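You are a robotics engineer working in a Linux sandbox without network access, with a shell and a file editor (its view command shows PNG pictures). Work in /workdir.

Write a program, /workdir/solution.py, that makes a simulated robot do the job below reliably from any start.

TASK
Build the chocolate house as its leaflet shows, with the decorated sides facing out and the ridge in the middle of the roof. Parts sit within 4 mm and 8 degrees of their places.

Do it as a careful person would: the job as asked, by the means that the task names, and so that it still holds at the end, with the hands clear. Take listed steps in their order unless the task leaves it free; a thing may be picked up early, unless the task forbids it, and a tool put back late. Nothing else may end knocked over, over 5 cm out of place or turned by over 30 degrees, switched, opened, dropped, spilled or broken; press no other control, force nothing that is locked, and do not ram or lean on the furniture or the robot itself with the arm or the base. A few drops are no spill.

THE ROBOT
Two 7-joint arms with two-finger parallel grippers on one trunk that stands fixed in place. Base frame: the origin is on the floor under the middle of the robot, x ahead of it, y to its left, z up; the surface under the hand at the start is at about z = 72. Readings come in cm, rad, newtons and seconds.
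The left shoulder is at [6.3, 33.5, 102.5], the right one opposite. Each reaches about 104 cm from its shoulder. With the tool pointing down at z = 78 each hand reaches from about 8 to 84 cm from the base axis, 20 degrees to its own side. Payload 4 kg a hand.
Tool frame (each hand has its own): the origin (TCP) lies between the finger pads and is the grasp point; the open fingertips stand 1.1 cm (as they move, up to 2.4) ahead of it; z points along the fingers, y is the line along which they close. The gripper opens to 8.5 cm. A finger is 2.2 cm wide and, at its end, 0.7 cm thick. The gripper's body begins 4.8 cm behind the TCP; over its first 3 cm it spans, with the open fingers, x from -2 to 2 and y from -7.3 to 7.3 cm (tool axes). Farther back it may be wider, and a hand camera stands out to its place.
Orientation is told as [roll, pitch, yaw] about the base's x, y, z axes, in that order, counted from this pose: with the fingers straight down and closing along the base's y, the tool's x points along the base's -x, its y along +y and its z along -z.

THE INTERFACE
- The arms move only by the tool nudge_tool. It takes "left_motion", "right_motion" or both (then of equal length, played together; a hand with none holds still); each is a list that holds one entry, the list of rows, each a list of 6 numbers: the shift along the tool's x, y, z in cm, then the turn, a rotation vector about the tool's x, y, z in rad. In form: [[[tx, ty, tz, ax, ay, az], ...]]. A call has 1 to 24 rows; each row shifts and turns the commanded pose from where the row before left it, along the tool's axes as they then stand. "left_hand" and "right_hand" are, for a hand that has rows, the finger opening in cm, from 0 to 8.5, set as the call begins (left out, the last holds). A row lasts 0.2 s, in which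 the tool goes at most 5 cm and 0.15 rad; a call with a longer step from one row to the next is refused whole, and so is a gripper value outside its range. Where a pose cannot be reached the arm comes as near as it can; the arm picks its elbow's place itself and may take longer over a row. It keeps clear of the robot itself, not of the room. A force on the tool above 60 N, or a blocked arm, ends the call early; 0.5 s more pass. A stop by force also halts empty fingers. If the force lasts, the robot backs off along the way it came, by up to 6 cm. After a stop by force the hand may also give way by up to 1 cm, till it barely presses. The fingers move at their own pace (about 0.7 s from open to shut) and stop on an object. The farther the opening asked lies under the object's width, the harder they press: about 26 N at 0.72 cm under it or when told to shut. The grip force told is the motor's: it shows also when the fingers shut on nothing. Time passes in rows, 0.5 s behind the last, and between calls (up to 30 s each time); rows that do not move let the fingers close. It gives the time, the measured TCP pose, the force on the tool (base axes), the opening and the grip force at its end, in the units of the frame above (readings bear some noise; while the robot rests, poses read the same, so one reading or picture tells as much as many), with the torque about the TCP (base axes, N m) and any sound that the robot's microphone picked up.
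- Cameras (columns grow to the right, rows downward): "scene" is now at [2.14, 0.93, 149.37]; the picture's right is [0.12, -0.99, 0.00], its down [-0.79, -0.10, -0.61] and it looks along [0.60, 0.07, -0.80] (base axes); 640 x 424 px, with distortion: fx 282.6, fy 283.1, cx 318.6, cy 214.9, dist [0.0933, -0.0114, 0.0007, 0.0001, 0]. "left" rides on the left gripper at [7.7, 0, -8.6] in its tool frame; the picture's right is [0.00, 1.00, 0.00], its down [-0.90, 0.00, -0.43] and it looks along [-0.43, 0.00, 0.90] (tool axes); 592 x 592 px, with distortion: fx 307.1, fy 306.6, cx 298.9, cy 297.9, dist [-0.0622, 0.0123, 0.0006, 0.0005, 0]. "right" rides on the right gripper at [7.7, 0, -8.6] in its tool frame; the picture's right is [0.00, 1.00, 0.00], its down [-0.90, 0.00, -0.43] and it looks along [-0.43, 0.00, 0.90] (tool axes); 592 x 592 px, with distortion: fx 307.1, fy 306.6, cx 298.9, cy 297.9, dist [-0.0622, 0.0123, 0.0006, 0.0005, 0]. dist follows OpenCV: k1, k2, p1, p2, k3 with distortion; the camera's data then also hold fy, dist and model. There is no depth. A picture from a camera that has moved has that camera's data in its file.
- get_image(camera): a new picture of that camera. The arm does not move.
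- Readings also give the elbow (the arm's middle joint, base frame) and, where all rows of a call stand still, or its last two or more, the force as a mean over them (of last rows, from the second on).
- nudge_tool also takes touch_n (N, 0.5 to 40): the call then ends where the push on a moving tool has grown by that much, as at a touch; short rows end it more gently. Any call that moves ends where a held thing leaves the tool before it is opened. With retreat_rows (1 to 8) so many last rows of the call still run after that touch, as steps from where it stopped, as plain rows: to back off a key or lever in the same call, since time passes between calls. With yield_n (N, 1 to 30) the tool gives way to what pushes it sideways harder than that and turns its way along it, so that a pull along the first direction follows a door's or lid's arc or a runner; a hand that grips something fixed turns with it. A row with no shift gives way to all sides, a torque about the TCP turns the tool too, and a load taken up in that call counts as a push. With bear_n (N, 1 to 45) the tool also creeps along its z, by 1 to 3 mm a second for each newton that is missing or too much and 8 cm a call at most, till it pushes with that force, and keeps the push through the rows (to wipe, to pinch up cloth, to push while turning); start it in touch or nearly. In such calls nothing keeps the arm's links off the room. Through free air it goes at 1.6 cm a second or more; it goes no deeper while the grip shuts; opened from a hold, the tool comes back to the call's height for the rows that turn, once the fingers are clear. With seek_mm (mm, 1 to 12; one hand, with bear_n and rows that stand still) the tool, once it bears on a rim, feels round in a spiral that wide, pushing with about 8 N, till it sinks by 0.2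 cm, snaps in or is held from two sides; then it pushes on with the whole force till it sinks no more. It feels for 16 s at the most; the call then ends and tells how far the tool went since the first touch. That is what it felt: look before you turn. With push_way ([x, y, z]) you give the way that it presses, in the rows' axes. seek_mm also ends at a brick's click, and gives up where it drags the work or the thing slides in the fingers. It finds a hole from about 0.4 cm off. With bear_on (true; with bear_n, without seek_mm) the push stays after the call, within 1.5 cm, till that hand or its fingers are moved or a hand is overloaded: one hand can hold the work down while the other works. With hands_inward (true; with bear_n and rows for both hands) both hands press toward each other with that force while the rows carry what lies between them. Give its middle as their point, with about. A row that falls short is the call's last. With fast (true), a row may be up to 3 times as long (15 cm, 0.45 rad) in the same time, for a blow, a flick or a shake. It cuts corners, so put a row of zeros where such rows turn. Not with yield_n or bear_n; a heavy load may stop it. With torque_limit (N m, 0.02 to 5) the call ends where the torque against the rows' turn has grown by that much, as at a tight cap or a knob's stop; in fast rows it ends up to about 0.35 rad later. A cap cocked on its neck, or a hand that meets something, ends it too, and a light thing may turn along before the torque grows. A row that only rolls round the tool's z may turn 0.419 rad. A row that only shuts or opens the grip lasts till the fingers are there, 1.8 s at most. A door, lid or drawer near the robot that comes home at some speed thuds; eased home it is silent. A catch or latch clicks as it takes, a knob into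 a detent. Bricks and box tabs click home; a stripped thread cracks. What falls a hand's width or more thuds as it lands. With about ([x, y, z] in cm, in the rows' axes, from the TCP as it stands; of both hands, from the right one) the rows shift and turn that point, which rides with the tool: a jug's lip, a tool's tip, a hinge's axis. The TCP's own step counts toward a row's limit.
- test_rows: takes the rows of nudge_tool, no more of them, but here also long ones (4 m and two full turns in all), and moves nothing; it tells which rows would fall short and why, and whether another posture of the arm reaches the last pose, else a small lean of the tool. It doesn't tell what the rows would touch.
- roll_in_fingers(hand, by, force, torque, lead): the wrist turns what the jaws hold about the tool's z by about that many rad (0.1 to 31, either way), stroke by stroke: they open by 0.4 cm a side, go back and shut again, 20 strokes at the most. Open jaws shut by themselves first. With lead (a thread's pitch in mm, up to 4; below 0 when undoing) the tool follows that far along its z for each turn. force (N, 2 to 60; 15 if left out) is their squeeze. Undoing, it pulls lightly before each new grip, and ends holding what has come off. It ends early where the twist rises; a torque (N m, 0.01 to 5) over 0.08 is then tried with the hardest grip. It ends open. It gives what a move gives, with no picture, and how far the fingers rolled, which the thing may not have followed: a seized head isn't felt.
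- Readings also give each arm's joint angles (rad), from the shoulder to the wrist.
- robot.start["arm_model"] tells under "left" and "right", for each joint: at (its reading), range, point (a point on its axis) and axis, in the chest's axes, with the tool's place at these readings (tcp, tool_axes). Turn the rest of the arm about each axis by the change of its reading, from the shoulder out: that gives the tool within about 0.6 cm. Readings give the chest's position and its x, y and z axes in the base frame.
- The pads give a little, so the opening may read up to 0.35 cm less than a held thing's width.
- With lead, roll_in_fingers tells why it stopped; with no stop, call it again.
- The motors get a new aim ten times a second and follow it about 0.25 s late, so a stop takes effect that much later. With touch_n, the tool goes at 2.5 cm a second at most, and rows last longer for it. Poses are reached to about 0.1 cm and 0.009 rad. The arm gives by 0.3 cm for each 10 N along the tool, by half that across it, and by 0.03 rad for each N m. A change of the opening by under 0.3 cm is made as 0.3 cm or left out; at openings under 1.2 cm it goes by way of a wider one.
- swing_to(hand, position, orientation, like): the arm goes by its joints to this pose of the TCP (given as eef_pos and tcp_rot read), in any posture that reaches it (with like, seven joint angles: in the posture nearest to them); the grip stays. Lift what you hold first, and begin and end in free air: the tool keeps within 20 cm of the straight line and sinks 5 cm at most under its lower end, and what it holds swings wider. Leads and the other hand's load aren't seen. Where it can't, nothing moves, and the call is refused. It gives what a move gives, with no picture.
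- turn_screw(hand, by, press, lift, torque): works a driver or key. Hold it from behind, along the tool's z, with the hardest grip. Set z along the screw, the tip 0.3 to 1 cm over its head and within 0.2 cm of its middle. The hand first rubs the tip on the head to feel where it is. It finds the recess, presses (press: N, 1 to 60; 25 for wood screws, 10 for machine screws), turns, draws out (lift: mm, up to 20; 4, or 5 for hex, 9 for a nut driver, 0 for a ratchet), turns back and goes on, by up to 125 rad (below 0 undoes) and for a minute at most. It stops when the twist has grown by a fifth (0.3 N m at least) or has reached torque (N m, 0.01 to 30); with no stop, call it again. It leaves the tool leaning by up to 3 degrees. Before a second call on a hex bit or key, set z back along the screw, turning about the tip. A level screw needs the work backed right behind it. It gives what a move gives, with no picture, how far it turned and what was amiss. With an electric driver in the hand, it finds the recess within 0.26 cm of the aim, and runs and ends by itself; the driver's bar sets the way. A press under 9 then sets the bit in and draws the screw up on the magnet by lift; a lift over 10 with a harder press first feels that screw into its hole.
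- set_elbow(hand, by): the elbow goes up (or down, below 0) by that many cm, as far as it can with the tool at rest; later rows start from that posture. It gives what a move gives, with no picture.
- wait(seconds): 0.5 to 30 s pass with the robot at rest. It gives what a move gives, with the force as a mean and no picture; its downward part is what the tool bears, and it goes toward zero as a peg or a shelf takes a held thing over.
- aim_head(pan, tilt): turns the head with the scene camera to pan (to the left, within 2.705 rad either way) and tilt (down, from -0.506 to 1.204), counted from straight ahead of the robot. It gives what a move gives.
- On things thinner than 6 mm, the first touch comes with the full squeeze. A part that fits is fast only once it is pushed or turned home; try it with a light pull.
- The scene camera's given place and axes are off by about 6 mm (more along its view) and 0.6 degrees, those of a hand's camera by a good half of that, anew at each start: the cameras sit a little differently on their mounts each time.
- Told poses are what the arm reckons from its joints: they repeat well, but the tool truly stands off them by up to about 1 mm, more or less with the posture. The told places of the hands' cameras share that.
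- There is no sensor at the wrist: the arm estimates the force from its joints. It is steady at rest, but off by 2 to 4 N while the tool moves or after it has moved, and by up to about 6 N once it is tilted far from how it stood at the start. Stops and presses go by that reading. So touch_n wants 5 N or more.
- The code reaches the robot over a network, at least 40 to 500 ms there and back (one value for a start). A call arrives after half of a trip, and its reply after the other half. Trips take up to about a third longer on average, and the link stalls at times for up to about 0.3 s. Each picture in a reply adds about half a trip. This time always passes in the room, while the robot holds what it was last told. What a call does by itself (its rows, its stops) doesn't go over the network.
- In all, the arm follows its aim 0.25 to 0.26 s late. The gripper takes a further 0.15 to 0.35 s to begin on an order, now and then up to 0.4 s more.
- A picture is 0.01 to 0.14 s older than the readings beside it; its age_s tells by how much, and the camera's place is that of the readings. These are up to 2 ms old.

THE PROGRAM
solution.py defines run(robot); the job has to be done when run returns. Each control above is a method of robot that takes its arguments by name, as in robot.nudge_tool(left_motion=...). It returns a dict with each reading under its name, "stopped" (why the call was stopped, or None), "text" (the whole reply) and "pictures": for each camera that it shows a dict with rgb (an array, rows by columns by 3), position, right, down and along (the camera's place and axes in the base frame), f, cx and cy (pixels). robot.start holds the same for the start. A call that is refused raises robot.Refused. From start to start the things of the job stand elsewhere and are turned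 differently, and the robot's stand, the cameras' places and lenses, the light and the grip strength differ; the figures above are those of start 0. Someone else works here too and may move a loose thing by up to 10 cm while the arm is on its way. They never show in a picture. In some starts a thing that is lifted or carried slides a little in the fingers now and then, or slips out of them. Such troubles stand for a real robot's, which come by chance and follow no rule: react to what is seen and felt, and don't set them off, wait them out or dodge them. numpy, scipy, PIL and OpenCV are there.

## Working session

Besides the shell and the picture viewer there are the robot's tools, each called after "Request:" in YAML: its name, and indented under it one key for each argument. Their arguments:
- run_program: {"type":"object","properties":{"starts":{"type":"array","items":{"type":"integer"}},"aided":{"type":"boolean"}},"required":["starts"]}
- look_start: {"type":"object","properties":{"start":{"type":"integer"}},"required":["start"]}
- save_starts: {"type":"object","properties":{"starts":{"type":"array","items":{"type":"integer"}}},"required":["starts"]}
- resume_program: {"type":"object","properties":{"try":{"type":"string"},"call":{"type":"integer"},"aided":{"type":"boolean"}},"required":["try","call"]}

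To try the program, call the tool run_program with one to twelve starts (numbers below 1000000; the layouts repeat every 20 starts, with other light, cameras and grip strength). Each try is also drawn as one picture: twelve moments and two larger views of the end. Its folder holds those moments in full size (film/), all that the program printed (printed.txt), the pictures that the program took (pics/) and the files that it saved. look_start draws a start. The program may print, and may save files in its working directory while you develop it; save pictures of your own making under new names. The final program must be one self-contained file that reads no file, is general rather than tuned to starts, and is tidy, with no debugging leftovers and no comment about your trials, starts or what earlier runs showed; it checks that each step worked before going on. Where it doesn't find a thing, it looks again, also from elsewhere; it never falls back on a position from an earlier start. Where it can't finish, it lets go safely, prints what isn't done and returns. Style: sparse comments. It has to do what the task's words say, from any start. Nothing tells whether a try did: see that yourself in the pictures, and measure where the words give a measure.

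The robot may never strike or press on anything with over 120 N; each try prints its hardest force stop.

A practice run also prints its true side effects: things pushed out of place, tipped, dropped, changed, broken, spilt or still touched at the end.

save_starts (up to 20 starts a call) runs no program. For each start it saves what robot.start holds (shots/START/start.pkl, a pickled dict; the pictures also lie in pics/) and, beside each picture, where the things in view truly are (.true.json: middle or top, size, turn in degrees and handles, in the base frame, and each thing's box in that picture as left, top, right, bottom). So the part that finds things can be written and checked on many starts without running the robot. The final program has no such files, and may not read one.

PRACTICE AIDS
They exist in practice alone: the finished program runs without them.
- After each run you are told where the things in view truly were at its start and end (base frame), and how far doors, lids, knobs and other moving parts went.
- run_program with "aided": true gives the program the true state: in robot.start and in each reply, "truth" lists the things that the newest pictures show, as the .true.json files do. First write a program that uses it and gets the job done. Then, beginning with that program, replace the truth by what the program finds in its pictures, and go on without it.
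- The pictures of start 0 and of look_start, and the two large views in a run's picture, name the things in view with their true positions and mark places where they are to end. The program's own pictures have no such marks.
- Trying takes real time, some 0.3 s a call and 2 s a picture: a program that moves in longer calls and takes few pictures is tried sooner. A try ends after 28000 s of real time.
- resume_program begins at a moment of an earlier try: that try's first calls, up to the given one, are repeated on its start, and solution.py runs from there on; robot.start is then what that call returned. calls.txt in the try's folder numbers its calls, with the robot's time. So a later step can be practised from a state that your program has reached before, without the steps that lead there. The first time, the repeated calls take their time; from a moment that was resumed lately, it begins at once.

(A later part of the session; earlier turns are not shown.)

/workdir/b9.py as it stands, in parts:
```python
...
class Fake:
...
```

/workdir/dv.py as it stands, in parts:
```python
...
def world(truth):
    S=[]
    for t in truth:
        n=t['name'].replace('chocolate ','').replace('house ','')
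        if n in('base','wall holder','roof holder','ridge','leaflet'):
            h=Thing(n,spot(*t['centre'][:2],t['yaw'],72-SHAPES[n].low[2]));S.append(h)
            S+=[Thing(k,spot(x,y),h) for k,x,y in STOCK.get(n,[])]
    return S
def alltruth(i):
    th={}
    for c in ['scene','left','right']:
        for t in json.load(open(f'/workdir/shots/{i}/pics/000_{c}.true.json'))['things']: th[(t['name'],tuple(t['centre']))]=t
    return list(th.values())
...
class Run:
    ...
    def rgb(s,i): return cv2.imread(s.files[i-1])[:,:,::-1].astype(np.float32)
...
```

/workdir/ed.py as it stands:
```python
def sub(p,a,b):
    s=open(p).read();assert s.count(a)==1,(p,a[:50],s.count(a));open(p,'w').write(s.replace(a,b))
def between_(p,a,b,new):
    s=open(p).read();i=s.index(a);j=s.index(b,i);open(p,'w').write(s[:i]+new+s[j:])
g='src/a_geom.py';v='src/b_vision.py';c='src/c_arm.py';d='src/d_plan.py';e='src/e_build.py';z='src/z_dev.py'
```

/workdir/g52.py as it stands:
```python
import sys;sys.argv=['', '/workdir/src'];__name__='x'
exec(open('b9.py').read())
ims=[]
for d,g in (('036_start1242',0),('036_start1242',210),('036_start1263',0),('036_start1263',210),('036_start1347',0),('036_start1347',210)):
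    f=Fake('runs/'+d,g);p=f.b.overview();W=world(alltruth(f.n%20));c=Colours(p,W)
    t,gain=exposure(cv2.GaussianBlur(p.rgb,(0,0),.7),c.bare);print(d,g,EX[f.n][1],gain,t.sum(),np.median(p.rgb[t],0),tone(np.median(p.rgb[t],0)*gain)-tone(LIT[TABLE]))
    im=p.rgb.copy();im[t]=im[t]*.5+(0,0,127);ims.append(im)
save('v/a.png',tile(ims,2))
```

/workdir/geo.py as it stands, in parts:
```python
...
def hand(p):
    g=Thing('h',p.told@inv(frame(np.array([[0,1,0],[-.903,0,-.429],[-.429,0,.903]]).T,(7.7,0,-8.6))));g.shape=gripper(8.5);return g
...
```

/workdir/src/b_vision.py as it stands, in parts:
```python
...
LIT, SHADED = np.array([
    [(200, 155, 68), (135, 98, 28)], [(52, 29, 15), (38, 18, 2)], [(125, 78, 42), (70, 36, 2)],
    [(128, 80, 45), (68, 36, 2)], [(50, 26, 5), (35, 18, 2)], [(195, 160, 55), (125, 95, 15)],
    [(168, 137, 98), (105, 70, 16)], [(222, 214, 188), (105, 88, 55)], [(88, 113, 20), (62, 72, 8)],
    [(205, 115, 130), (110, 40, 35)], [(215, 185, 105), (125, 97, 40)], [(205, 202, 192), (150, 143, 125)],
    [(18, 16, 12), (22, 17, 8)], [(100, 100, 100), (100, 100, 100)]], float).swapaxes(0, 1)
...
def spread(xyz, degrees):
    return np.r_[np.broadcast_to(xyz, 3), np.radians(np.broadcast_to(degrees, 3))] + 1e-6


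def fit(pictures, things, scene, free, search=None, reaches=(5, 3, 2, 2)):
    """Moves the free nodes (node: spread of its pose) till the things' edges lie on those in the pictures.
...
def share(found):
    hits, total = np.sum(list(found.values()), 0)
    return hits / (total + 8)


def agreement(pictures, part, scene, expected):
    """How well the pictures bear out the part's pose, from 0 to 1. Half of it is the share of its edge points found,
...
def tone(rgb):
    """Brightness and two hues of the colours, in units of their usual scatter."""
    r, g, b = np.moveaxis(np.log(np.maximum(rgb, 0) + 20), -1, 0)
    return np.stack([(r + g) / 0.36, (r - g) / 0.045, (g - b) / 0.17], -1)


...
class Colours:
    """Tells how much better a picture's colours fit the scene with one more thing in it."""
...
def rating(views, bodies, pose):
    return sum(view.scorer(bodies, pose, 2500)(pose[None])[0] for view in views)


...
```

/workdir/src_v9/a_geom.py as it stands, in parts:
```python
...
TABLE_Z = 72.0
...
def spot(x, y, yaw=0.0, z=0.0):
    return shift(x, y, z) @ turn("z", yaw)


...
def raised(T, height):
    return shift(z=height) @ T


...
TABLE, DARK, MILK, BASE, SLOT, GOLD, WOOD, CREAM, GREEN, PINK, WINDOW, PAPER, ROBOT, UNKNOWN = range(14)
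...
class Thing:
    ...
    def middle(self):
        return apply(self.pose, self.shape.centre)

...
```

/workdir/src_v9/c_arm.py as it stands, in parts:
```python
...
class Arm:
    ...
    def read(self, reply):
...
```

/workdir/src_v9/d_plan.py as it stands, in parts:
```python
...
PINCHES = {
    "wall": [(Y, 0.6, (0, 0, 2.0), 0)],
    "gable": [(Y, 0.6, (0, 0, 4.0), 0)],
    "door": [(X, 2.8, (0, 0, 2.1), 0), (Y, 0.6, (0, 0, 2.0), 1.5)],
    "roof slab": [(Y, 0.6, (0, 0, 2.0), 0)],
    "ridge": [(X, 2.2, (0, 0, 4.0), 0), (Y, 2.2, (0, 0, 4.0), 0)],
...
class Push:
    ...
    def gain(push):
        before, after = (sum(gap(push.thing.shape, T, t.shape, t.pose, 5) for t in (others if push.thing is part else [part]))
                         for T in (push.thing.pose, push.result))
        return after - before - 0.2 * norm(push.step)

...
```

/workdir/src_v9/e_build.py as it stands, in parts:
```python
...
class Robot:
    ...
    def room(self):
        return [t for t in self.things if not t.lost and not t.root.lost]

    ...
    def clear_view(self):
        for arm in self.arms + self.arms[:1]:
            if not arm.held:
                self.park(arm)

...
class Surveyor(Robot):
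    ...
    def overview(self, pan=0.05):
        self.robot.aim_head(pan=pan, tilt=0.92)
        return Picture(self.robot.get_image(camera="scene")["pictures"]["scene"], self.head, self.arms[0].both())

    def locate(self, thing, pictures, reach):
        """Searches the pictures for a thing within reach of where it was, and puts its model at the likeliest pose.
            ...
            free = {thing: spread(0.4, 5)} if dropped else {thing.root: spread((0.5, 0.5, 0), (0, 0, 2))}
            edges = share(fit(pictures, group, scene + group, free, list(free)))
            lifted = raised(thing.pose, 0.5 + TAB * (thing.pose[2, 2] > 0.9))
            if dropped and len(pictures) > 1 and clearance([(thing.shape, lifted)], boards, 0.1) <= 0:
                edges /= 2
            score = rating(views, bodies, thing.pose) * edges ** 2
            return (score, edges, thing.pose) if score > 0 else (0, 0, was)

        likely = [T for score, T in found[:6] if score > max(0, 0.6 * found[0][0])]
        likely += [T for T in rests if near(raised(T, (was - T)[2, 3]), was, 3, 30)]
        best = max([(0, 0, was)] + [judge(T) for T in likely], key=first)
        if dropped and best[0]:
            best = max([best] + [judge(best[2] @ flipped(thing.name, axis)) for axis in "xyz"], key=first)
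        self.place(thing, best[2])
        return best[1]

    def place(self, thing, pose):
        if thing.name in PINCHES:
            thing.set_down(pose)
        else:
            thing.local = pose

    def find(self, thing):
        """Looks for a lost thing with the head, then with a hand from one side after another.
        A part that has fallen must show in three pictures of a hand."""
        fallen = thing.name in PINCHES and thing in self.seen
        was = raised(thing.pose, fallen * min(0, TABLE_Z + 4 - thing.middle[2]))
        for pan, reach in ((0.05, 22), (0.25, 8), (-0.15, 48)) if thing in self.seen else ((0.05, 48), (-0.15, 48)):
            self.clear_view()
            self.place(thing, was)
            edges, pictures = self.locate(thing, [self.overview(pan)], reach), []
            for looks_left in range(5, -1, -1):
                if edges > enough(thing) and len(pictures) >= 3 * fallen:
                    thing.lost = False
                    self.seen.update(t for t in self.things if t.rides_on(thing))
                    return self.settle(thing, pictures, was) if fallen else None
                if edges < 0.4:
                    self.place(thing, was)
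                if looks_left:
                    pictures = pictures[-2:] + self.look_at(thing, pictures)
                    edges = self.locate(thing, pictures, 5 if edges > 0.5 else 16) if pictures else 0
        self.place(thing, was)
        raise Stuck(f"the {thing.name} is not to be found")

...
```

View /workdir/v/a.png

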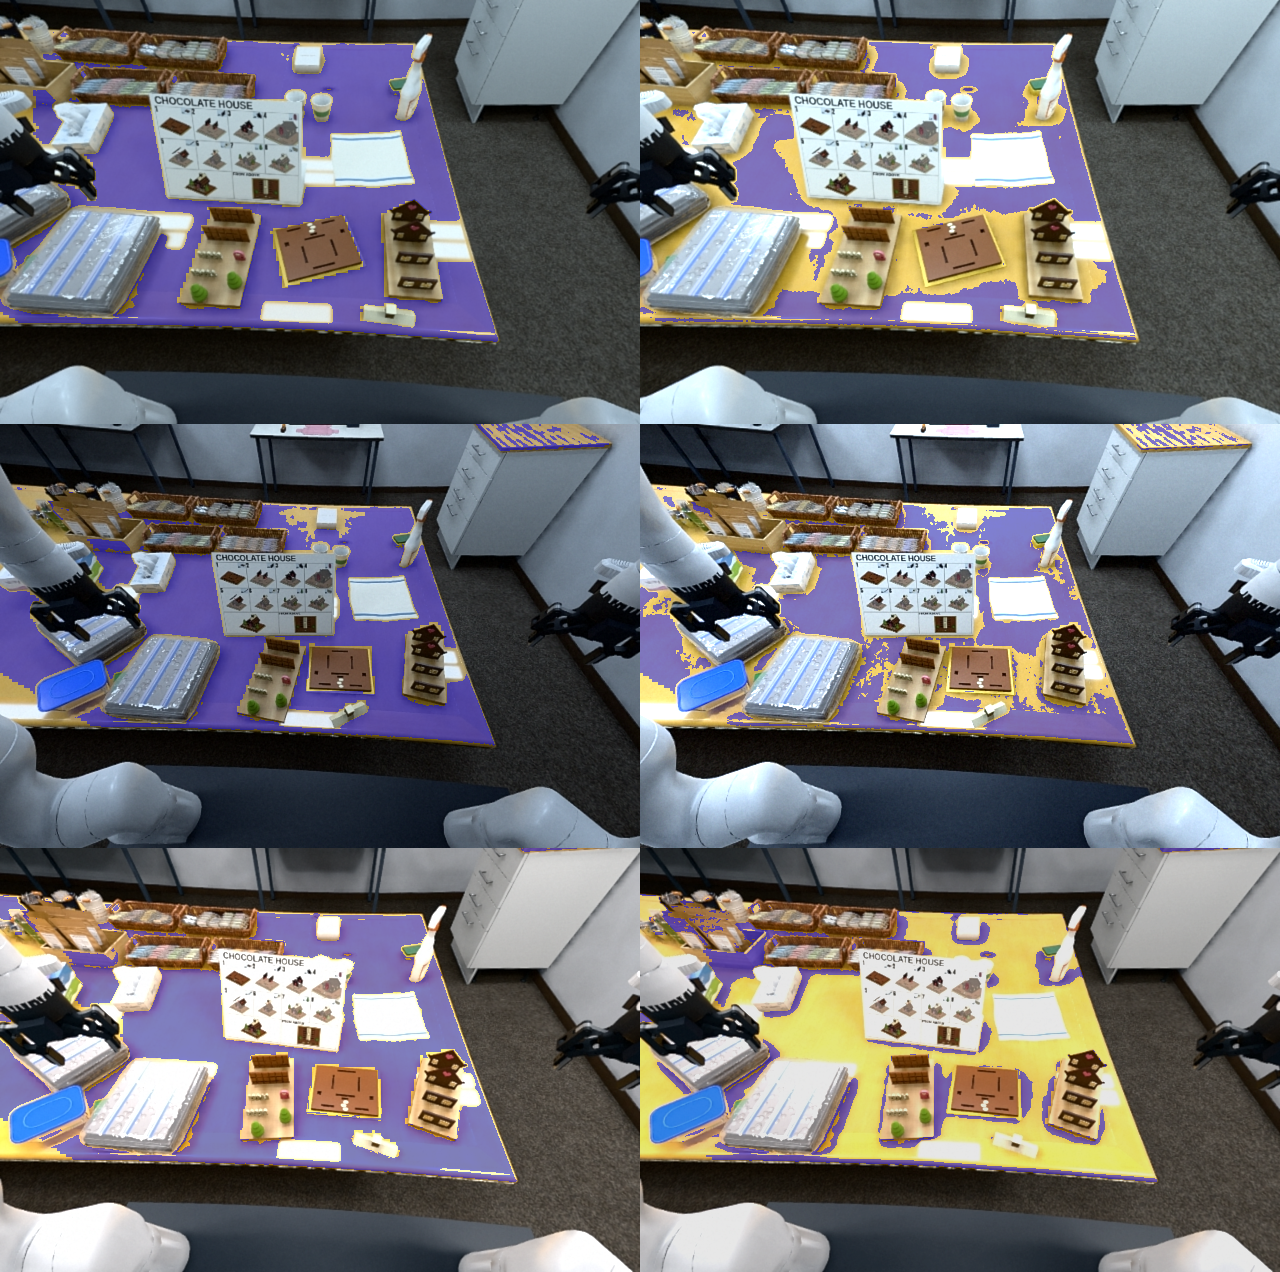

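```bash
cd /workdir && cat > e1.py <<'E'
from ed import *
between_(v,"    red, green, blue = np.moveaxis(rgb, -1, 0)\n    rgb = np.stack","class Colours:",'''    burnt, gain = rgb[..., 0] > 250, np.ones(3)
    for scatter in ((5, 3, 3), (3.5, 2, 2)):
        off = (tone(rgb * gain) - tone(LIT[TABLE])) / scatter
        off[burnt, 1] = off[burnt, 1].clip(0)
        table = bare & (norm(off, axis=-1) < 1)
        if table.sum() > 200:
            gain[:] = LIT[TABLE, 1] / np.median(rgb[table, 1])
        red, green, _ = (rgb[table & ~burnt] / LIT[TABLE]).T
        if len(red) > 200:
            gain[0] *= np.median(green / red)
    return table, gain


''')
E
python3 e1.py; export OMP_NUM_THREADS=1; python3 g52.py
cat > b10.py <<'E'
# ridge candidates: rating, share, agreement
import sys;A=sys.argv[1:];sys.argv=['', '/workdir/src'];__name__='x'
exec(open('b9.py').read())
for d in sorted(sum((glob.glob('runs/'+p+'*') for p in A[0].split(',')),[])):
  for green in map(int,A[1].split(',')):
    f=Fake(d,green);b=f.b;W={t.name:t for t in world(alltruth(f.n%20))};t=b.things[-1]
    for u in b.things[:-1]:
        if u.lost:
            try:b.find(u)
            except NeedHand:print('hand',u.name)
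    p=b.overview();b.locate(t,[p],48);V=[Colours(p,b.room())];G=[];B=[]
    for k,(s,T) in enumerate(L[-1]):
        b.place(t,T);fr={t.root:spread((.5,.5,0),(0,0,2))};e=share(fit([p],[t],b.room()+[t],fr,list(fr)))
        (G if norm((t.middle-W['ridge'].middle)[:2])<2.5 else B).append((round(agreement([p],t,b.room()+[t],0),2),round(e,2),int(rating(V,[(t.shape,np.eye(4))],t.pose)),k))
    F=lambda R:' '.join('%.2f/%.2f/%d#%d'%r for r in R)
    print(f.n,green,'TRUE',F(sorted(G)[-1:]),'  FALSE',F(sorted(B)[::-1][:3]),flush=True)
E
(timeout 560 python3 b10.py 035 0,215,245 > b9_a.txt 2>&1 &) ; timeout 560 python3 b10.py 036 0,215,245 > b9_b.txt 2>&1; sleep 8; cat b9_a.txt b9_b.txt
```

```text
036_start1242 0 [195 168  86] [0.99 0.88 0.88] 47795 [202. 176.  92.] [ 0.01 -0.08 -0.81]
036_start1242 210 [195 168  86] [0.78 0.71 0.71] 47686 [254. 220. 115.] [-0.   -0.11 -0.81]
036_start1263 0 [169 144  72] [1.15 1.04 1.04] 37326 [175. 149.  76.] [ 0.02  0.03 -0.69]
036_start1263 210 [169 144  72] [0.78 0.72 0.72] 37559 [255. 217. 111.] [-0.01 -0.16 -0.71]
036_start1347 0 [255 232 109] [0.64 0.66 0.66] 46953 [255. 234. 112.] [-0.49 -3.93 -0.4 ]
036_start1347 210 [255 232 109] [0.89 0.86 0.86] 15610 [228. 181.  82.] [ 0.06  0.23 -0.14]
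1010 0 TRUE 0.76/0.92/63#2   FALSE 0.43/0.50/-8#7 0.42/0.45/-9#8 0.38/0.43/13#4
1010 215 TRUE 0.76/0.92/31#1   FALSE 0.74/0.80/4#9 0.74/0.80/4#8 0.73/0.77/5#7
1010 245 TRUE 0.76/0.92/27#1   FALSE 0.56/0.54/6#6 0.43/0.56/12#5 0.41/0.57/12#2
1031 0 TRUE 0.71/0.85/83#9   FALSE 
1031 215 TRUE 0.61/0.67/45#5   FALSE 0.32/0.40/4#9
1031 245 TRUE 0.50/0.58/34#8   FALSE 0.27/0.32/-1#9
1052 0 TRUE 0.78/0.96/66#1   FALSE 0.62/0.40/0#5 0.60/0.67/2#3 0.59/0.52/0#6
1052 215 TRUE 0.79/0.96/51#3   FALSE 0.56/0.54/0#4 0.55/0.00/0#8 0.41/0.57/0#5
1052 245 TRUE 0.79/0.96/33#1   FALSE 0.39/0.47/4#9 0.34/0.43/6#2 0.33/0.43/6#3
1073 0 TRUE 0.80/0.97/74#0   FALSE 0.57/0.70/7#6 0.56/0.69/14#4 0.56/0.68/6#5
1073 215 TRUE 0.80/0.97/48#1   FALSE 0.64/0.76/17#3 0.64/0.75/17#2 0.50/0.66/16#7
1073 245 TRUE 0.79/0.97/39#1   FALSE 0.40/0.44/5#3 0.39/0.43/5#4 0.36/0.45/5#5
1094 0 TRUE 0.76/0.91/72#2   FALSE 0.57/0.75/16#7 0.57/0.74/16#6 0.52/0.70/16#5
1094 215 TRUE 0.74/0.90/73#0   FALSE 0.58/0.76/15#6 0.58/0.74/15#5 0.58/0.72/18#3
1094 245 TRUE 0.73/0.89/22#1   FALSE 0.66/0.76/15#8 0.59/0.72/21#5 0.58/0.72/22#2
1115 0 TRUE 0.75/0.89/65#0   FALSE 0.58/0.68/7#6 0.58/0.66/6#8 0.53/0.71/13#4
1115 215 TRUE 0.75/0.89/44#3   FALSE 0.61/0.71/10#9 0.60/0.70/9#8 0.52/0.69/14#6
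1115 245 TRUE 0.75/0.88/47#1   FALSE 0.59/0.69/12#8 0.56/0.67/12#9 0.53/0.67/15#7
1136 0 TRUE 0.79/0.96/72#3   FALSE 0.60/0.73/11#5 0.52/0.68/7#7 0.48/0.63/10#6
1136 215 TRUE 0.79/0.96/59#3   FALSE 0.61/0.73/16#5 0.61/0.73/16#4 0.51/0.68/13#7
1136 245 TRUE 0.79/0.96/46#2   FALSE 0.53/0.65/16#3 0.52/0.65/12#8 0.50/0.67/13#5
1157 0 TRUE 0.79/0.96/84#3   FALSE 0.50/0.63/21#9
1157 215 TRUE 0.77/0.92/54#1   FALSE 0.53/0.62/22#5 0.52/0.63/22#2 0.50/0.61/20#7
1157 245 TRUE 0.73/0.84/45#1   FALSE 0.53/0.63/14#7 0.48/0.62/13#9 0.48/0.62/12#8
1178 0 TRUE 0.77/0.91/84#0   FALSE 0.48/0.61/20#5 0.46/0.57/18#7 0.39/0.53/19#6
1178 215 TRUE 0.72/0.83/30#1   FALSE 0.52/0.65/24#4 0.51/0.63/22#6 0.47/0.60/23#5
1178 245 TRUE 0.72/0.82/28#1   FALSE 0.60/0.72/11#8 0.52/0.65/11#7 0.51/0.62/13#5
1199 0 TRUE 0.79/0.96/76#2   FALSE 0.51/0.65/20#8 0.49/0.64/21#7 0.36/0.44/37#5
1199 215 TRUE 0.79/0.96/46#1   FALSE 0.57/0.68/25#3 0.56/0.67/25#2 0.55/0.66/25#4
1199 245 TRUE 0.79/0.96/37#1   FALSE 0.61/0.69/18#3 0.59/0.68/18#4 0.55/0.71/19#2
1200 0 TRUE 0.78/0.94/63#1   FALSE 0.52/0.69/3#6 0.49/0.53/-3#5 0.37/0.39/-4#7
1200 215 TRUE 0.78/0.95/41#1   FALSE 0.59/0.47/2#7 0.55/0.64/2#6 0.54/0.63/-3#2
1200 245 TRUE 0.78/0.95/38#1   FALSE 0.49/0.62/-7#9 0.36/0.45/1#2 0.29/0.39/1#4
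1221 0 TRUE 0.79/0.96/76#6   FALSE 0.74/0.87/6#7 0.66/0.67/3#9 0.58/0.81/4#8
1221 215 TRUE 0.72/0.84/58#2   FALSE 0.66/0.69/2#9 0.65/0.65/3#7 0.64/0.67/2#8
1221 245 TRUE 0.64/0.75/45#3   FALSE 0.55/0.44/6#5 0.45/0.44/6#6 0.36/0.40/-8#9
1242 0 TRUE 0.78/0.94/79#3   FALSE 0.37/0.54/15#4 0.32/0.36/6#9 0.27/0.34/3#6
1242 215 TRUE 0.78/0.94/56#2   FALSE 0.56/0.61/0#9 0.38/0.57/14#3 0.36/0.42/-4#7
1242 245 TRUE 0.77/0.92/19#1   FALSE 0.38/0.54/14#2 0.34/0.39/6#5 0.33/0.47/13#3
1263 0 TRUE 0.75/0.92/67#3   FALSE 0.60/0.50/2#4 0.55/0.47/1#7 0.49/0.52/-4#9
1263 215 TRUE 0.74/0.86/52#2   FALSE 0.48/0.45/3#6 0.46/0.54/2#8 0.45/0.51/12#5
1263 245 TRUE 0.70/0.85/36#2   FALSE 0.50/0.53/9#8 0.45/0.53/2#5 0.44/0.52/2#4
1284 0 TRUE 0.77/0.93/51#1   FALSE 0.39/0.50/3#8 0.36/0.49/3#5 0.36/0.48/4#7
1284 215 TRUE 0.77/0.93/24#1   FALSE 0.71/0.71/0#7 0.64/0.54/0#3 0.63/0.64/0#5
1284 245 TRUE 0.76/0.92/22#1   FALSE 0.30/0.41/15#9 0.28/0.44/15#2 0.27/0.35/15#8
1305 0 TRUE 0.79/0.96/68#1   FALSE 0.71/0.82/4#7 0.39/0.48/-8#3 0.37/0.47/0#8
1305 215 TRUE 0.79/0.95/43#0   FALSE 0.66/0.65/0#8 0.59/0.60/1#7 0.54/0.59/-2#9
1305 245 TRUE 0.78/0.94/43#0   FALSE 0.35/0.46/3#9 0.32/0.36/5#6 0.24/0.34/5#5
1326 0 TRUE 0.79/0.97/70#2   FALSE 0.39/0.49/-5#4 0.37/0.46/-4#3 0.33/0.44/-6#6
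1326 215 TRUE 0.79/0.97/43#0   FALSE 0.66/0.65/0#8 0.61/0.51/2#3 0.59/0.58/1#9
1326 245 TRUE 0.79/0.97/40#0   FALSE 0.52/0.55/1#3 0.50/0.54/2#2 0.35/0.37/-1#9
1347 0 TRUE 0.77/0.93/14#9   FALSE 0.55/0.61/23#5 0.55/0.61/22#4 0.53/0.64/24#1
1347 215 TRUE 0.77/0.93/36#1   FALSE 0.54/0.63/12#3 0.54/0.63/12#2 0.48/0.64/12#4
1347 245 TRUE 0.77/0.92/20#1   FALSE 0.56/0.73/9#9 0.56/0.66/17#3 0.53/0.65/17#4
1368 0 TRUE 0.77/0.94/66#1   FALSE 0.59/0.76/13#2 0.55/0.67/9#6 0.54/0.66/11#4
1368 215 TRUE 0.77/0.93/62#0   FALSE 0.65/0.79/13#2 0.65/0.79/12#3 0.57/0.69/11#4
1368 245 TRUE 0.76/0.92/47#0   FALSE 0.67/0.80/15#3 0.65/0.78/16#2 0.61/0.76/14#8
1389 0 TRUE 0.58/0.71/88#5   FALSE 
1389 215 TRUE 0.51/0.59/55#5   FALSE 0.30/0.44/19#7 0.30/0.43/19#6 0.29/0.36/15#8
1389 245 TRUE 0.41/0.51/21#4   FALSE 0.52/0.63/8#9 0.32/0.44/4#1 0.32/0.44/4#0
```

```bash
cd /workdir && export OMP_NUM_THREADS=1 && python3 - <<'E'
from dv import *
for i in range(20):
    W={t.name:t for t in world(alltruth(i))};print(i,W['base'].middle[:2],(W['ridge'].middle-W['base'].middle)[:2],end=' | ')
E
sed -e 's/p=b.overview();b.locate(t,\[p\],48)/p=b.overview();b.place(t,spot(*b.base.middle[:2],z=72));b.locate(t,[p],28)/' b10.py > b11.py
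(timeout 560 python3 b11.py 035 0,225,250 > b9_a.txt 2>&1 &) ; timeout 560 python3 b11.py 036 0,225,250 > b9_b.txt 2>&1; sleep 8; echo; cat b9_a.txt b9_b.txt
```

```text
0 [65.6  6.2] [-17.8   0.1] | 1 [49.7  3.3] [-17.2   0.9] | 2 [49.   3.7] [-18.2 -18.3] | 3 [48.9 -4.9] [-16.1  -2.7] | 4 [61.6  3.1] [-19.1   5.4] | 5 [58.9  0.9] [-15.2   4.6] | 6 [57.4  2.6] [-17.6  -3.8] | 7 [50.7 -5.8] [-17.3  -8.2] | 8 [58.3 -4.3] [-17.4  12.6] | 9 [46.1  6.9] [-18.3  -0.5] | 10 [58.9  9.2] [-17.3   5.3] | 11 [46.9  7.8] [-19.9   6.1] | 12 [60.2  3.8] [-16.5   0.5] | 13 [51.5 -3.1] [-13.5   2.7] | 14 [58.4 -5.9] [-17.9   3.7] | 15 [62.5 -4.3] [-18.5 -16. ] | 16 [ 54.  -13.7] [-15.6   8.8] | 17 [50.7 -2.8] [-16.6   3.2] | 18 [48.8  0.1] [-16.8  -4.9] | 19 [48.2 -8.2] [-16.   -3.8] | 
1010 0 TRUE 0.76/0.92/63#1   FALSE 0.62/0.53/2#4 0.58/0.59/2#8 0.48/0.67/2#5
1010 225 TRUE 0.76/0.92/33#1   FALSE 0.65/0.70/-1#8 0.65/0.65/1#3 0.65/0.62/-3#9
1010 250 TRUE 0.76/0.92/25#1   FALSE 0.64/0.57/0#5 0.57/0.67/0#4 0.57/0.54/0#8
1031 0 TRUE 0.71/0.85/83#7   FALSE 
1031 225 TRUE 0.47/0.61/39#3   FALSE 0.30/0.37/-13#9
1031 250 TRUE 0.50/0.56/31#7   FALSE 
1052 0 TRUE 0.78/0.96/66#1   FALSE 0.64/0.47/0#9 0.63/0.38/0#8 0.62/0.50/1#6
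1052 225 TRUE 0.79/0.96/54#2   FALSE 0.56/0.55/1#8 0.52/0.58/0#9 0.49/0.53/2#6
1052 250 TRUE 0.79/0.96/30#0   FALSE 0.64/0.59/0#5 0.56/0.53/0#3 0.53/0.45/0#9
1073 0 TRUE 0.80/0.97/74#0   FALSE 0.62/0.47/1#4 0.61/0.62/1#7 0.59/0.37/2#5
1073 225 TRUE 0.80/0.97/51#1   FALSE 0.64/0.67/2#5 0.60/0.57/2#8 0.59/0.57/2#9
1073 250 TRUE 0.79/0.97/35#1   FALSE 0.55/0.00/1#6 0.55/0.00/1#4 0.55/0.00/0#5
1094 0 TRUE 0.76/0.92/71#3   FALSE 0.63/0.57/0#9 0.57/0.60/1#4 0.57/0.11/1#6
1094 225 TRUE 0.73/0.90/52#0   FALSE 0.60/0.60/-1#9 0.56/0.59/0#4 0.55/0.57/0#5
1094 250 TRUE 0.73/0.89/25#0   FALSE 0.65/0.69/0#9 0.64/0.71/1#7 0.62/0.62/1#8
1115 0 TRUE 0.75/0.89/65#2   FALSE 0.71/0.82/1#6 0.61/0.60/0#9 0.56/0.59/0#8
1115 225 TRUE 0.75/0.88/41#0   FALSE 0.60/0.58/2#3 0.58/0.53/0#7 0.45/0.47/2#5
1115 250 TRUE 0.75/0.88/46#1   FALSE 0.63/0.63/1#8 0.60/0.62/1#7 0.46/0.59/-4#3
1136 0 TRUE 0.79/0.96/72#3   FALSE 0.59/0.20/2#6 0.57/0.62/0#8 0.49/0.29/0#7
1136 225 TRUE 0.79/0.96/50#1   FALSE 0.55/0.56/4#4 0.55/0.52/1#6 0.55/0.39/1#7
1136 250 TRUE 0.79/0.96/44#3   FALSE 0.55/0.71/0#4 0.55/0.50/0#6 0.55/0.43/0#5
1157 0 TRUE 0.79/0.96/84#8   FALSE 
1157 225 TRUE 0.72/0.86/37#1   FALSE 0.66/0.70/-1#6 0.52/0.59/0#8 0.50/0.54/1#4
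1157 250 TRUE 0.73/0.86/32#3   FALSE 0.64/0.58/0#6 0.63/0.51/0#7 0.54/0.54/1#5
1178 0 TRUE 0.77/0.91/84#3   FALSE 0.63/0.73/6#8 0.63/0.72/6#7 0.26/0.35/5#9
1178 225 TRUE 0.73/0.85/19#1   FALSE 0.56/0.58/-7#2 0.55/0.00/0#9 0.55/0.00/0#8
1178 250 TRUE 0.72/0.82/24#3   FALSE 0.55/0.51/0#7 0.55/0.00/0#9 0.55/0.00/0#8
1199 0 TRUE 0.79/0.96/76#1   FALSE 0.36/0.44/36#4 0.36/0.44/36#3 0.35/0.44/36#5
1199 225 TRUE 0.79/0.96/26#1   FALSE 0.49/0.45/0#7 0.47/0.51/-14#3 0.46/0.50/-13#2
1199 250 TRUE 0.79/0.96/23#1   FALSE 0.50/0.46/0#6 0.45/0.40/0#8 0.44/0.37/0#7
1200 0 TRUE 0.78/0.94/63#1   FALSE 0.52/0.54/2#8 0.50/0.60/3#3 0.49/0.67/3#2
1200 225 TRUE 0.79/0.96/43#1   FALSE 0.67/0.72/0#9 0.63/0.56/2#8 0.51/0.56/0#5
1200 250 TRUE 0.78/0.95/36#1   FALSE 0.68/0.68/0#7 0.56/0.58/0#6 0.41/0.59/1#9
1221 0 TRUE 0.79/0.96/76#6   FALSE 0.73/0.85/4#7 0.67/0.65/3#8 0.56/0.54/3#9
1221 225 TRUE 0.66/0.79/46#3   FALSE 0.63/0.61/2#6 0.60/0.59/2#8 0.57/0.63/1#9
1221 250 TRUE 0.70/0.80/45#2   FALSE 0.57/0.54/1#9 0.52/0.52/1#6 0.51/0.54/1#7
1242 0 TRUE 0.78/0.94/79#1   FALSE 0.62/0.72/2#3 0.54/0.66/2#5 0.54/0.53/2#7
1242 225 TRUE 0.78/0.94/43#0   FALSE 0.66/0.71/2#2 0.57/0.54/2#3 0.56/0.58/0#6
1242 250 TRUE 0.77/0.91/14#1   FALSE 0.61/0.65/4#5 0.42/0.40/4#2 0.39/0.47/3#4
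1263 0 TRUE 0.75/0.92/67#3   FALSE 0.58/0.47/2#6 0.55/0.00/2#8 0.54/0.57/0#9
1263 225 TRUE 0.72/0.87/51#0   FALSE 0.54/0.54/2#9 0.46/0.49/2#6 0.45/0.51/-4#7
1263 250 TRUE 0.69/0.83/33#1   FALSE 0.59/0.69/7#8 0.49/0.54/0#9 0.44/0.53/2#5
1284 0 TRUE 0.77/0.93/51#1   FALSE 0.69/0.58/0#8 0.66/0.67/1#4 0.66/0.23/1#5
1284 225 TRUE 0.77/0.93/31#1   FALSE 0.68/0.71/0#9 0.66/0.52/0#8 0.63/0.62/0#5
1284 250 TRUE 0.76/0.92/19#1   FALSE 0.67/0.67/0#8 0.64/0.60/0#6 0.61/0.43/0#4
1305 0 TRUE 0.79/0.96/68#0   FALSE 0.70/0.83/4#5 0.68/0.85/5#6 0.65/0.62/1#9
1305 225 TRUE 0.79/0.96/49#0   FALSE 0.58/0.63/0#8 0.54/0.50/0#6 0.52/0.50/0#7
1305 250 TRUE 0.78/0.94/38#1   FALSE 0.57/0.69/0#7 0.54/0.57/0#2 0.52/0.56/-1#5
1326 0 TRUE 0.79/0.97/70#1   FALSE 0.66/0.64/1#3 0.64/0.58/1#7 0.63/0.59/1#5
1326 225 TRUE 0.79/0.97/48#1   FALSE 0.64/0.59/0#6 0.61/0.55/0#4 0.59/0.53/0#2
1326 250 TRUE 0.79/0.97/36#0   FALSE 0.66/0.56/0#6 0.62/0.52/0#7 0.60/0.54/0#5
1347 0 TRUE 0.77/0.93/14#1   FALSE 0.69/0.71/0#6 0.69/0.71/0#4 0.69/0.68/1#9
1347 225 TRUE 0.77/0.93/34#3   FALSE 0.70/0.84/2#5 0.70/0.65/0#8 0.67/0.84/1#4
1347 250 TRUE 0.77/0.92/25#1   FALSE 0.69/0.82/1#3 0.67/0.81/2#4 0.66/0.67/1#6
1368 0 TRUE 0.77/0.94/66#3   FALSE 0.60/0.32/0#7 0.50/0.59/-2#5 0.46/0.42/-1#8
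1368 225 TRUE 0.76/0.93/54#1   FALSE 0.69/0.63/2#4 0.57/0.42/0#5 0.55/0.29/0#6
1368 250 TRUE 0.76/0.93/46#4   FALSE 0.69/0.68/-5#6 0.53/0.73/0#8 0.45/0.49/-6#9
1389 0 TRUE 0.58/0.71/88#7   FALSE 0.27/0.33/30#8 0.26/0.32/30#9
1389 225 TRUE 0.47/0.56/34#3   FALSE 0.30/0.43/9#7 0.30/0.43/9#6 0.30/0.43/9#5
1389 250 TRUE 0.39/0.47/21#3   FALSE 0.32/0.45/9#1 0.31/0.44/9#0
```

```bash
cd /workdir && cat > e1.py <<'E'
from ed import *
sub(e,"if score > max(0, 0.6 * found[0][0])]","if score > max(0 if dropped else 8, 0.6 * found[0][0])]")
between_(e,'''        A part that has fallen must show in three pictures of a hand."""''',"            self.clear_view()\n            self.place(thing, was)",'''        A part that has fallen must show in three pictures of a hand; one not seen yet is first sought near the base."""
        fallen = thing.name in PINCHES and thing in self.seen
        was, searches = raised(thing.pose, fallen * min(0, TABLE_Z + 4 - thing.middle[2])), [(0.05, 48)]
        if thing in self.seen:
            searches = [(0.05, 22), (0.25, 8)]
        elif thing.name in PINCHES:
            was, searches = spot(*self.base.middle[:2], z=TABLE_Z), [(0.05, 28)]
        for pan, reach in searches + [(-0.15, 48)]:
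''')
E
python3 e1.py; cat src/z_dev.py; cat g50.py g51.py; cat lg.sh sl.sh fk.sh
```

```text
# ---- DEV
import pickle as _pk, time as _tm, traceback as _tb, io as _io
np.set_printoptions(precision=2, suppress=True, linewidth=200)
_D = dict(npic=0, nfit=0, ncall=0, t=0, truth=None, b=None)
_log = open("log.txt", "w")
def LOG(*a):
    print("[%d %.0fs]" % (_D["ncall"], _D["t"]), *a, file=_log, flush=True)
_CL = ("Shape", "Thing", "Picture", "Arm", "Builder", "Grip", "Seat", "Plan")
def _plain(o, memo):
    if id(o) in memo: return memo[id(o)]
    if isinstance(o, Shape):
        for n, s in SHAPES.items():
            if s is o: return ("@shape", n)
        if hasattr(o, "key"): return ("@gripper", o.key)
    if isinstance(o, (_Robot, Colours)): return None
    if type(o).__name__ in _CL:
        r = memo[id(o)] = {"@": type(o).__name__}
        for k, v in o.__dict__.items():
            r[k] = ("@rgb", o.idx) if k == "rgb" else None if k.startswith("_") else _plain(v, memo)
        return r
    if isinstance(o, dict): return {"@dict": [(_plain(k, memo), _plain(v, memo)) for k, v in o.items()]}
    if isinstance(o, set): return {"@set": [_plain(v, memo) for v in o]}
    if isinstance(o, (list, tuple)): return [_plain(v, memo) for v in o]
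    return None if callable(o) else o
_snaps = open("snaps.pkl", "wb")
def SNAP(tag, **k):
    _D["nfit"] += 1
    _pk.dump((_D["nfit"], tag, _plain(dict(k, call=_D["ncall"]), {})), _snaps); _snaps.flush()
    return _D["nfit"]
_g0 = gripper
def gripper(o):
    s = _g0(o); s.key = o; return s
_pi = Picture.__init__
def _pinit(self, data, *a):
    _pi(self, data, *a); self.idx = _D["npic"]
Picture.__init__ = _pinit
_rng = np.random.default_rng(); _dropped = set(); _said = []
NDROP = 0
_w = np.array([.7, .7, 1, 1, 1.5, 1.3, 1.3, 1, 1.2, 1.2, 1, 1]); DROP_AT = set(_rng.choice(12, NDROP, False, _w / _w.sum()))
MODES = ["hover", "hover", "early"]; MISPLACE = [0.9] * int(NDROP and _rng.random() < .4)
def _maybe_drop(s, n, k):
    b = _D["b"]; arm = next((a for a in b.arms if a.held and a.side + "_motion" in k), None) if n == "nudge_tool" else None
    if not arm or len(b.built) not in DROP_AT: return None
    key = arm.side + "_motion"; rows = k[key][0]; mode = _D.setdefault(("mode", len(b.built)), _rng.choice(MODES))
    if mode == "travel" and (not _D.get("trav") or len(rows) < 6 or "touch_n" in k): return None
    if mode == "hover" and (k.get("touch_n") != 9 or len(rows) < 4): return None
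    if mode == "early" and len(rows) < 3: return None
    DROP_AT.discard(len(b.built)); i = int(_rng.integers(1, len(rows)))
    s.r.nudge_tool(**{key: [rows[:i]]}); s.r.nudge_tool(**{key: [rows[i:i + 1 + 2 * (mode == "travel")]], arm.side + "_hand": min(8.5, arm.width + 1.4)})
    if mode != "travel":
        s.r.nudge_tool(**{key: [[list(arm.pose[2, :3] * 1.5) + [0, 0, 0]] * 3]}); _D["ncall"] += 1
    o = s.r.nudge_tool(**{key: [[[0] * 6] * 4], arm.side + "_hand": 0}); _D["ncall"] += 2
    o["stopped"] = "DEV DROP"; _D["forced"] = 1; print("[%d] DROP" % _D["ncall"], mode, arm.held.name, end="; ")
    return o
def _misplace(s, p):
    if p.part.name == "ridge" and MISPLACE: p.seat.local = p.seat.local @ shift(y=MISPLACE.pop()); print("MISPLACE", end="; ")
class _Robot:
    def __init__(s, r): s.r = r; s.start = r.start; s.Refused = r.Refused
    def __getattr__(s, n):
        def f(**k):
            try: o = _maybe_drop(s, n, k) or getattr(s.r, n)(**k)
            except s.Refused as e:
                LOG("  REFUSED", n, e); raise
            _D["ncall"] += 1; _D["t"] = o.get("time", _D["t"])
            if n == "get_image":
                _D["npic"] += 1
                if "truth" in o: _D["truth"] = o["truth"]; SNAP("truth", idx=_D["npic"], truth=repr(o["truth"]))
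            else:
                for arm in _D["b"].arms:
                    h = arm.side
                    if h + "_motion" in k or k.get("hand") == h:
                        e = ""
                        if h + "_motion" in k:
                            T = arm.pose
                            for r in k[h + "_motion"][0]: T = T @ twist(r)
                            R = Rot.from_euler("xyz", o[h + "_tcp_rot"]).as_matrix() @ DOWN
                            e = "d %s err %s %.1f" % (T[:3, 3] - arm.pose[:3, 3], o[h + "_eef_pos"] - T[:3, 3], apart(T, frame(R))[1])
                        snd = [l for l in o.get("text", "").split("\n") if "sound" in l or "heard" in l]
                        LOG("   ", n[:5], h[0], len(k[h + "_motion"][0]) if h + "_motion" in k else "", np.array(o[h + "_eef_pos"]), e, "q", np.array(o[h + "_joint angles"]), "w", o[h + "_width"], "F", o[h + "_ft_force"], (o["stopped"] or "")[:110], *snd)
            return o
        return f
def _say(a, b):
    if _said[-1:] == [b]: print('.', end='')
    elif 'slipped' in b and _D.pop('forced', 0): pass
    else: print(a, b)
    _said.append(b)
def _wrap(cls, name, pre=None, post=None):
    f = getattr(cls, name) if cls else globals().get(name)
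    def g(*a, **k):
        c = pre(*a, **k) if pre else None
        t = _tm.time()
        try: r = f(*a, **k)
        except (Trouble, Stuck) as e:
            if not getattr(e, "seen", 0): e.seen = 1; LOG("TROUBLE in", name, e); _say("[%d] %s:" % (_D["ncall"], name), str(e))
            raise
        if post: post(c, r, _tm.time() - t, *a, **k)
        return r
    setattr(cls, name, g) if cls else globals().__setitem__(name, g)
def _v(T):
    v = untwist(T); return "%s %s" % (v[:3], np.degrees(v[3:]).round(1))
def _truth(t):
    c = [x for x in _D["truth"] or [] if x["name"].endswith(t.name)]
    if not c: return ""
    x = min(c, key=lambda x: norm(x["centre"] - t.middle))
    return "TRUE off %s yaw %s/%.0f tilt %s/%.0f" % (t.middle - x["centre"], x["yaw"], np.degrees(np.arctan2(t.pose[1, 0], t.pose[0, 0])), x["tilt"], np.degrees(np.arccos(min(1, t.pose[2, 2]))))
def _fit_pre(pictures, things, scene, free, search=None, reaches=(5, 3, 2, 2)):
    return SNAP("fit", pictures=pictures, things=things, scene=scene, free=free, search=search, reaches=reaches), {n: n.local for n in free}
def _fit_post(c, r, dt, pictures, things, scene, free, *a, **k):
    LOG(" fit#%d" % c[0], [p.idx for p in pictures], "%.2f" % share(r), " ".join("%s %d/%d" % (t.name[-5:], *r[t]) for t in things if r[t][1])[:80], "|", "; ".join(n.name[-6:] + " " + _v(inv(c[1][n]) @ n.local) for n in free))
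_wrap(None, "fit", _fit_pre, _fit_post)
_wrap(Builder, "__init__", lambda s, r: _D.update(b=s))
_wrap(Builder, "take", lambda s, p, *a: LOG("TAKE#%d" % SNAP("take", b=s, plan=p), p.part.name, p.arm.side, "cost %.1f" % p.cost, "lean", p.lean, "meet" * bool(p.meeting), "at", p.part.pose[:3, 3], "grip", p.grip.pose[:3, 3], p.grip.pose[:3, 2], p.grip.pose[:3, 1], "q", p.pick_q, "->", p.put_q))
_wrap(Builder, "put", lambda s, p, *a: LOG("PUT#%d" % SNAP("put", b=s, plan=p), p.part.name, p.seat.board.name, p.seat.local[:3, 3], "q", p.put_q, "FACE %.2f" % abs(unit(apply(p.arm.other.pose, p.arm.other.camera[:3, 3]) - p.seat.hover[:3, 3]) @ (p.seat.hover @ inv(p.arm.load[1]))[:3, 1])), lambda c, r, dt, s, p: LOG("DONE", p.part.name, _truth(p.part)))
_wrap(Builder, "put", _misplace)
TILT = 0
def _tilt(s, p):
    part, arm, g = p.part, p.arm, p.grip
    if part.root.name not in STOCK or g.width > 1 or getattr(part, "_t", 0): return
    part._t = 1
    if _rng.random() > TILT: return
    a = _rng.choice([-1, 1]) * 8.0
    tool = lambda l: part.pose @ shift(z=-.4) @ turn("x", l) @ shift(z=.4) @ g.pose
    if min(arm.solve(tool(l), p.pick_q)[1][0] for l in (0, a)) < .03: return
    s.park(arm.other); s.approach(arm, tool(0) @ g.away, p.pick_q, g.opening, 8); s.measure([arm.picture()], part.root, .6)
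    arm.move(tool(0) @ g.away, step=2.0); s.creep(arm, [tool(0)]); arm.set_fingers(0.0); arm.move(tool(a), step=.3); arm.set_fingers(3.0); arm.move(raised(arm.pose, 5), step=.6)
    print("TILT", part.name, a, end="; "); LOG("TILT", part.name, a)
    if _rng.random() < .2: _D["blind"] = 1; print("BLIND", end="; ")
_wrap(Builder, "take", _tilt)
_l0 = Builder.leaning
Builder.leaning = lambda s, *a: 0.0 if _D.pop("blind", 0) else _l0(s, *a)
def _lean_post(c, r, dt, s, part, *a):
    LOG("LEANING %.2f" % r, part.name, _truth(part))
    if r: print("[%d] leans %s %.2f" % (_D["ncall"], part.name, r), end="; ")
_wrap(Builder, "leaning", None, _lean_post)
_wrap(Builder, "post_watcher", None, lambda c, r, dt, s, p: LOG("POSTED", p.watched))
_wrap(Builder, "calibrate", None, lambda c, r, dt, s, arm: LOG("MOUNT", arm.side, _v(arm.mount.local)))
_wrap(Builder, "travel", lambda s, arm, goal, q, *a: _D.update(trav=arm) or LOG("  travel#%d" % SNAP("travel", b=s, arm=arm, goal=goal, q=q, a=a), arm.side, goal[:3, 3], "q", q), lambda *a, **k: _D.update(trav=None))
_wrap(Builder, "watch", None, lambda c, r, dt, s, arm, *a: LOG("  watch %.1fs" % dt, r, (arm.pose @ arm.camera)[:3, 3]))
_wrap(Builder, "locate", lambda s, t, p, reach: SNAP("locate", b=s, thing=t, pictures=p, reach=reach), lambda c, r, dt, s, t, p, reach: LOG("LOCATE#%d %.1fs" % (c, dt), t.name, "%.2f" % r, t.middle, t.pose[:3, 1], _truth(t)))
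_wrap(Builder, "find", None, lambda c, r, dt, s, t: LOG("FOUND", t.name, t.middle, t.pose[:3, 1], t.pose[:3, 2], _truth(t)))
def _hold_post(c, r, dt, s, arm, p):
    LOG(" HOLD#%d" % c[0], "SLID" * r, _v(inv(c[1]) @ arm.held.parent.local), _truth(arm.held))
    if r: print("[%d] slid" % _D["ncall"], arm.held.name, _v(inv(c[1]) @ arm.held.parent.local))
_wrap(Builder, "check_hold", lambda s, arm, p: (SNAP("hold", b=s, arm=arm, pictures=p), arm.held.parent.local), _hold_post)
_wrap(None, "refit", lambda p, part, node, *a: node.local, lambda c, r, dt, p, part, node, *a: LOG(" REFIT %.2f" % r, part.name, "seated" * (node is part), _v(inv(c) @ node.local), _truth(part)))
_wrap(Builder, "check_seated", lambda s, parts, p: LOG("SEATED#%d" % SNAP("seated", b=s, parts=parts, pictures=p)))
_wrap(Builder, "choose", lambda s, p: SNAP("choose", b=s, places=p), lambda c, r, dt, s, p: LOG("CHOOSE#%d %.1fs" % (c, dt)))
_wrap(Builder, "advance"); _wrap(Builder, "review", lambda s, *a: LOG("REVIEW"), lambda c, r, dt, s, *a: [print("REVIEW lost", t.name, end="; ") for t in s.things if t.lost]); _wrap(Builder, "build")
_wrap(Builder, "shove", lambda s, p: print("[%d] PUSH" % _D["ncall"], p.thing.name, p.step[:2], [t.name for t in p.boards], end="; ") or LOG("PUSH", p.thing.name, p.step))
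MOVE = 0
def _move(s, p):
    if _D.setdefault("moveat", _rng.integers(0, 11)) != len(s.built) or _D.get("moved") or not MOVE: return
    _D["moved"] = 1; t = p.part.root if _rng.random() < .6 and p.part.root.shape else s.base
    for k in range(200):
        a, r = _rng.uniform(0, 6.3), _rng.uniform(4, 10); T = shift(r * np.cos(a), r * np.sin(a)) @ t.local @ turn("z", _rng.uniform(-20, 20))
        if all(gap(t.shape, T, o.shape, o.pose, 2) >= 2 for o in s.room() if o.root is not t) and 42 < T[0, 3] < 66: break
    print("[%d] MOVE" % _D["ncall"], t.name, apart(t.local, T)[0].round(1), end="; "); t.local = T
_wrap(Builder, "take", _move)
_run = run
def run(robot):
    t0 = _tm.time(); c0 = _tm.process_time()
    try: _run(_Robot(robot))
    except Exception:
        LOG(_tb.format_exc()); print(_tb.format_exc()[-600:])
    print("DEV built %d calls %d pics %d sim %.0fs real %.0fs cpu %.0fs" % (len(_D["b"].built), _D["ncall"], _D["npic"], _D["t"], _tm.time() - t0, _tm.process_time() - c0))
from rp import *
r=Replay('036_start1389');b=r.b;r.built(8);arm=b.arms[0];H=next(t for t in b.things if t.name=='roof holder')
print([vv(a.mount.local) for a in b.arms]);print(vv(b.base.pose))
ims=[];arm.hand.shape=gripper(5.0)
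for c in [c for c in r.F if c<281][-2:]:
    P=r.pics(c);b.measure(P,H,.6)
tree,grip=min(((t,g) for t in b.things if t.name=='tree' for g in grips('tree')),key=lambda x:sum(apart(x[0].pose@x[1].pose,arm.pose)));print(apart(tree.pose@grip.pose,arm.pose),grip.pose)
b.clasp(arm,tree,grip);arm.width=3.5;arm.hand.shape=gripper(3.5);pads=tree.parent;p0=pads.local
for c in (286,289,294,299,302,307,310,315,318,323,326):
    P=r.pics(c,c+1);b.measure(P,b.base,.6 if c==286 else .25);s=b.check_hold(arm,P)
    S=min((b.base.pose@PLACES[k][1]@turn('z',a) for k in(8,9) for a in(0,90,180,270)),key=lambda S:sum(apart(S,tree.pose)))
    print(c,s,'%.2f'%agreement(P,tree,b.room(),0),vv(inv(p0)@pads.local),'| seat',vv(inv(S)@tree.pose),'| base',vv(b.base.pose))
    if c in(289,294):ims+=[overlay(p,b.room(),z,around(p,tree.pose[:3,3],240//z),dots=Edges(p,[tree],b.room())) for p,z in zip(P,(2,6))]
save('v/a.png',tile(ims,4))
from rp import *
r=Replay('036_start1389');b=r.b;r.built(8);arm=b.arms[0];H=next(t for t in b.things if t.name=='roof holder')
print([vv(a.mount.local) for a in b.arms]);print(vv(b.base.pose))
ims=[];arm.hand.shape=gripper(5.0)
for c in [c for c in r.F if c<281][-2:]:
    P=r.pics(c);b.measure(P,H,.6)
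tree,grip=min(((t,g) for t in b.things if t.name=='tree' for g in grips('tree')),key=lambda x:sum(apart(x[0].pose@x[1].pose,arm.pose)));print(apart(tree.pose@grip.pose,arm.pose),grip.pose)
b.clasp(arm,tree,grip);arm.width=3.5;arm.hand.shape=gripper(3.5);pads=tree.parent;p0=pads.local
pickle.dump(0,open('/tmp/x','wb'))
for c in (286,289,355,449,464,541,556,608,623,684,687,691):
    if 'left' not in r.F.get(c,''):print(c,'?');continue
    P=r.pics(c,c+1);b.measure(P,b.base,.6);pads.local=p0
    for _ in range(2):s=b.check_hold(arm,P)
    S=min((b.base.pose@PLACES[k][1]@turn('z',a) for k in(8,9) for a in(0,90,180,270)),key=lambda S:sum(apart(S,tree.pose)))
    print(c,s,'%.2f'%agreement(P,tree,b.room(),0),vv(inv(p0)@pads.local),'| seat',vv(inv(S)@tree.pose),'| base',vv(b.base.pose),vv(P[1].slack.local))
    if c in(289,355,687,691):pads.local=p0;ims+=[overlay(p,[tree,b.base],z,around(p,apply(tree.pose,(0,0,h)),240//z)) for p,z,h in zip(P,(2,10),(3,0))]
save('v/a.png',tile(ims,4))
#!/bin/bash
# lg.sh RUN from to : log lines between two call numbers, without fits and joint angles
awk -v a=$2 -v b=$3 '{n=substr($1,2)+0} n>=a&&n<=b' runs/$1/log.txt | grep -v -E " fit#|REFIT.*[^d] \[" | sed -E 's/ q \[[^]]*\]//; s/ +/ /g' | cut -c1-${4:-170}
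for d in runs/$1*; do echo "$(basename $d) slips: $(awk '$4=="wait"{w=$1} $4=="aim_head"&&w&&$1-w<9{printf "%s ",w; w=0}' $d/calls.txt) heads: $(awk '$4=="aim_head"{printf "%s ",$1}' $d/calls.txt) $(cat $d/printed.txt)"; done
#!/bin/bash
export OMP_NUM_THREADS=1 OPENBLAS_NUM_THREADS=1
cd /workdir
echo "$@" | tr ' ' '\n' | xargs -P2 -I{} sh -c 'o=$(python3 fake.py {} 2>&1 | grep -v -E "swing|no truth" | tail -3); echo "{} $(grep -o "FACE.*" /tmp/fake/{}/log.txt | cut -c7- | tr "\n" " ") F$(grep -c "watch.*False" /tmp/fake/{}/log.txt) $o"'
```

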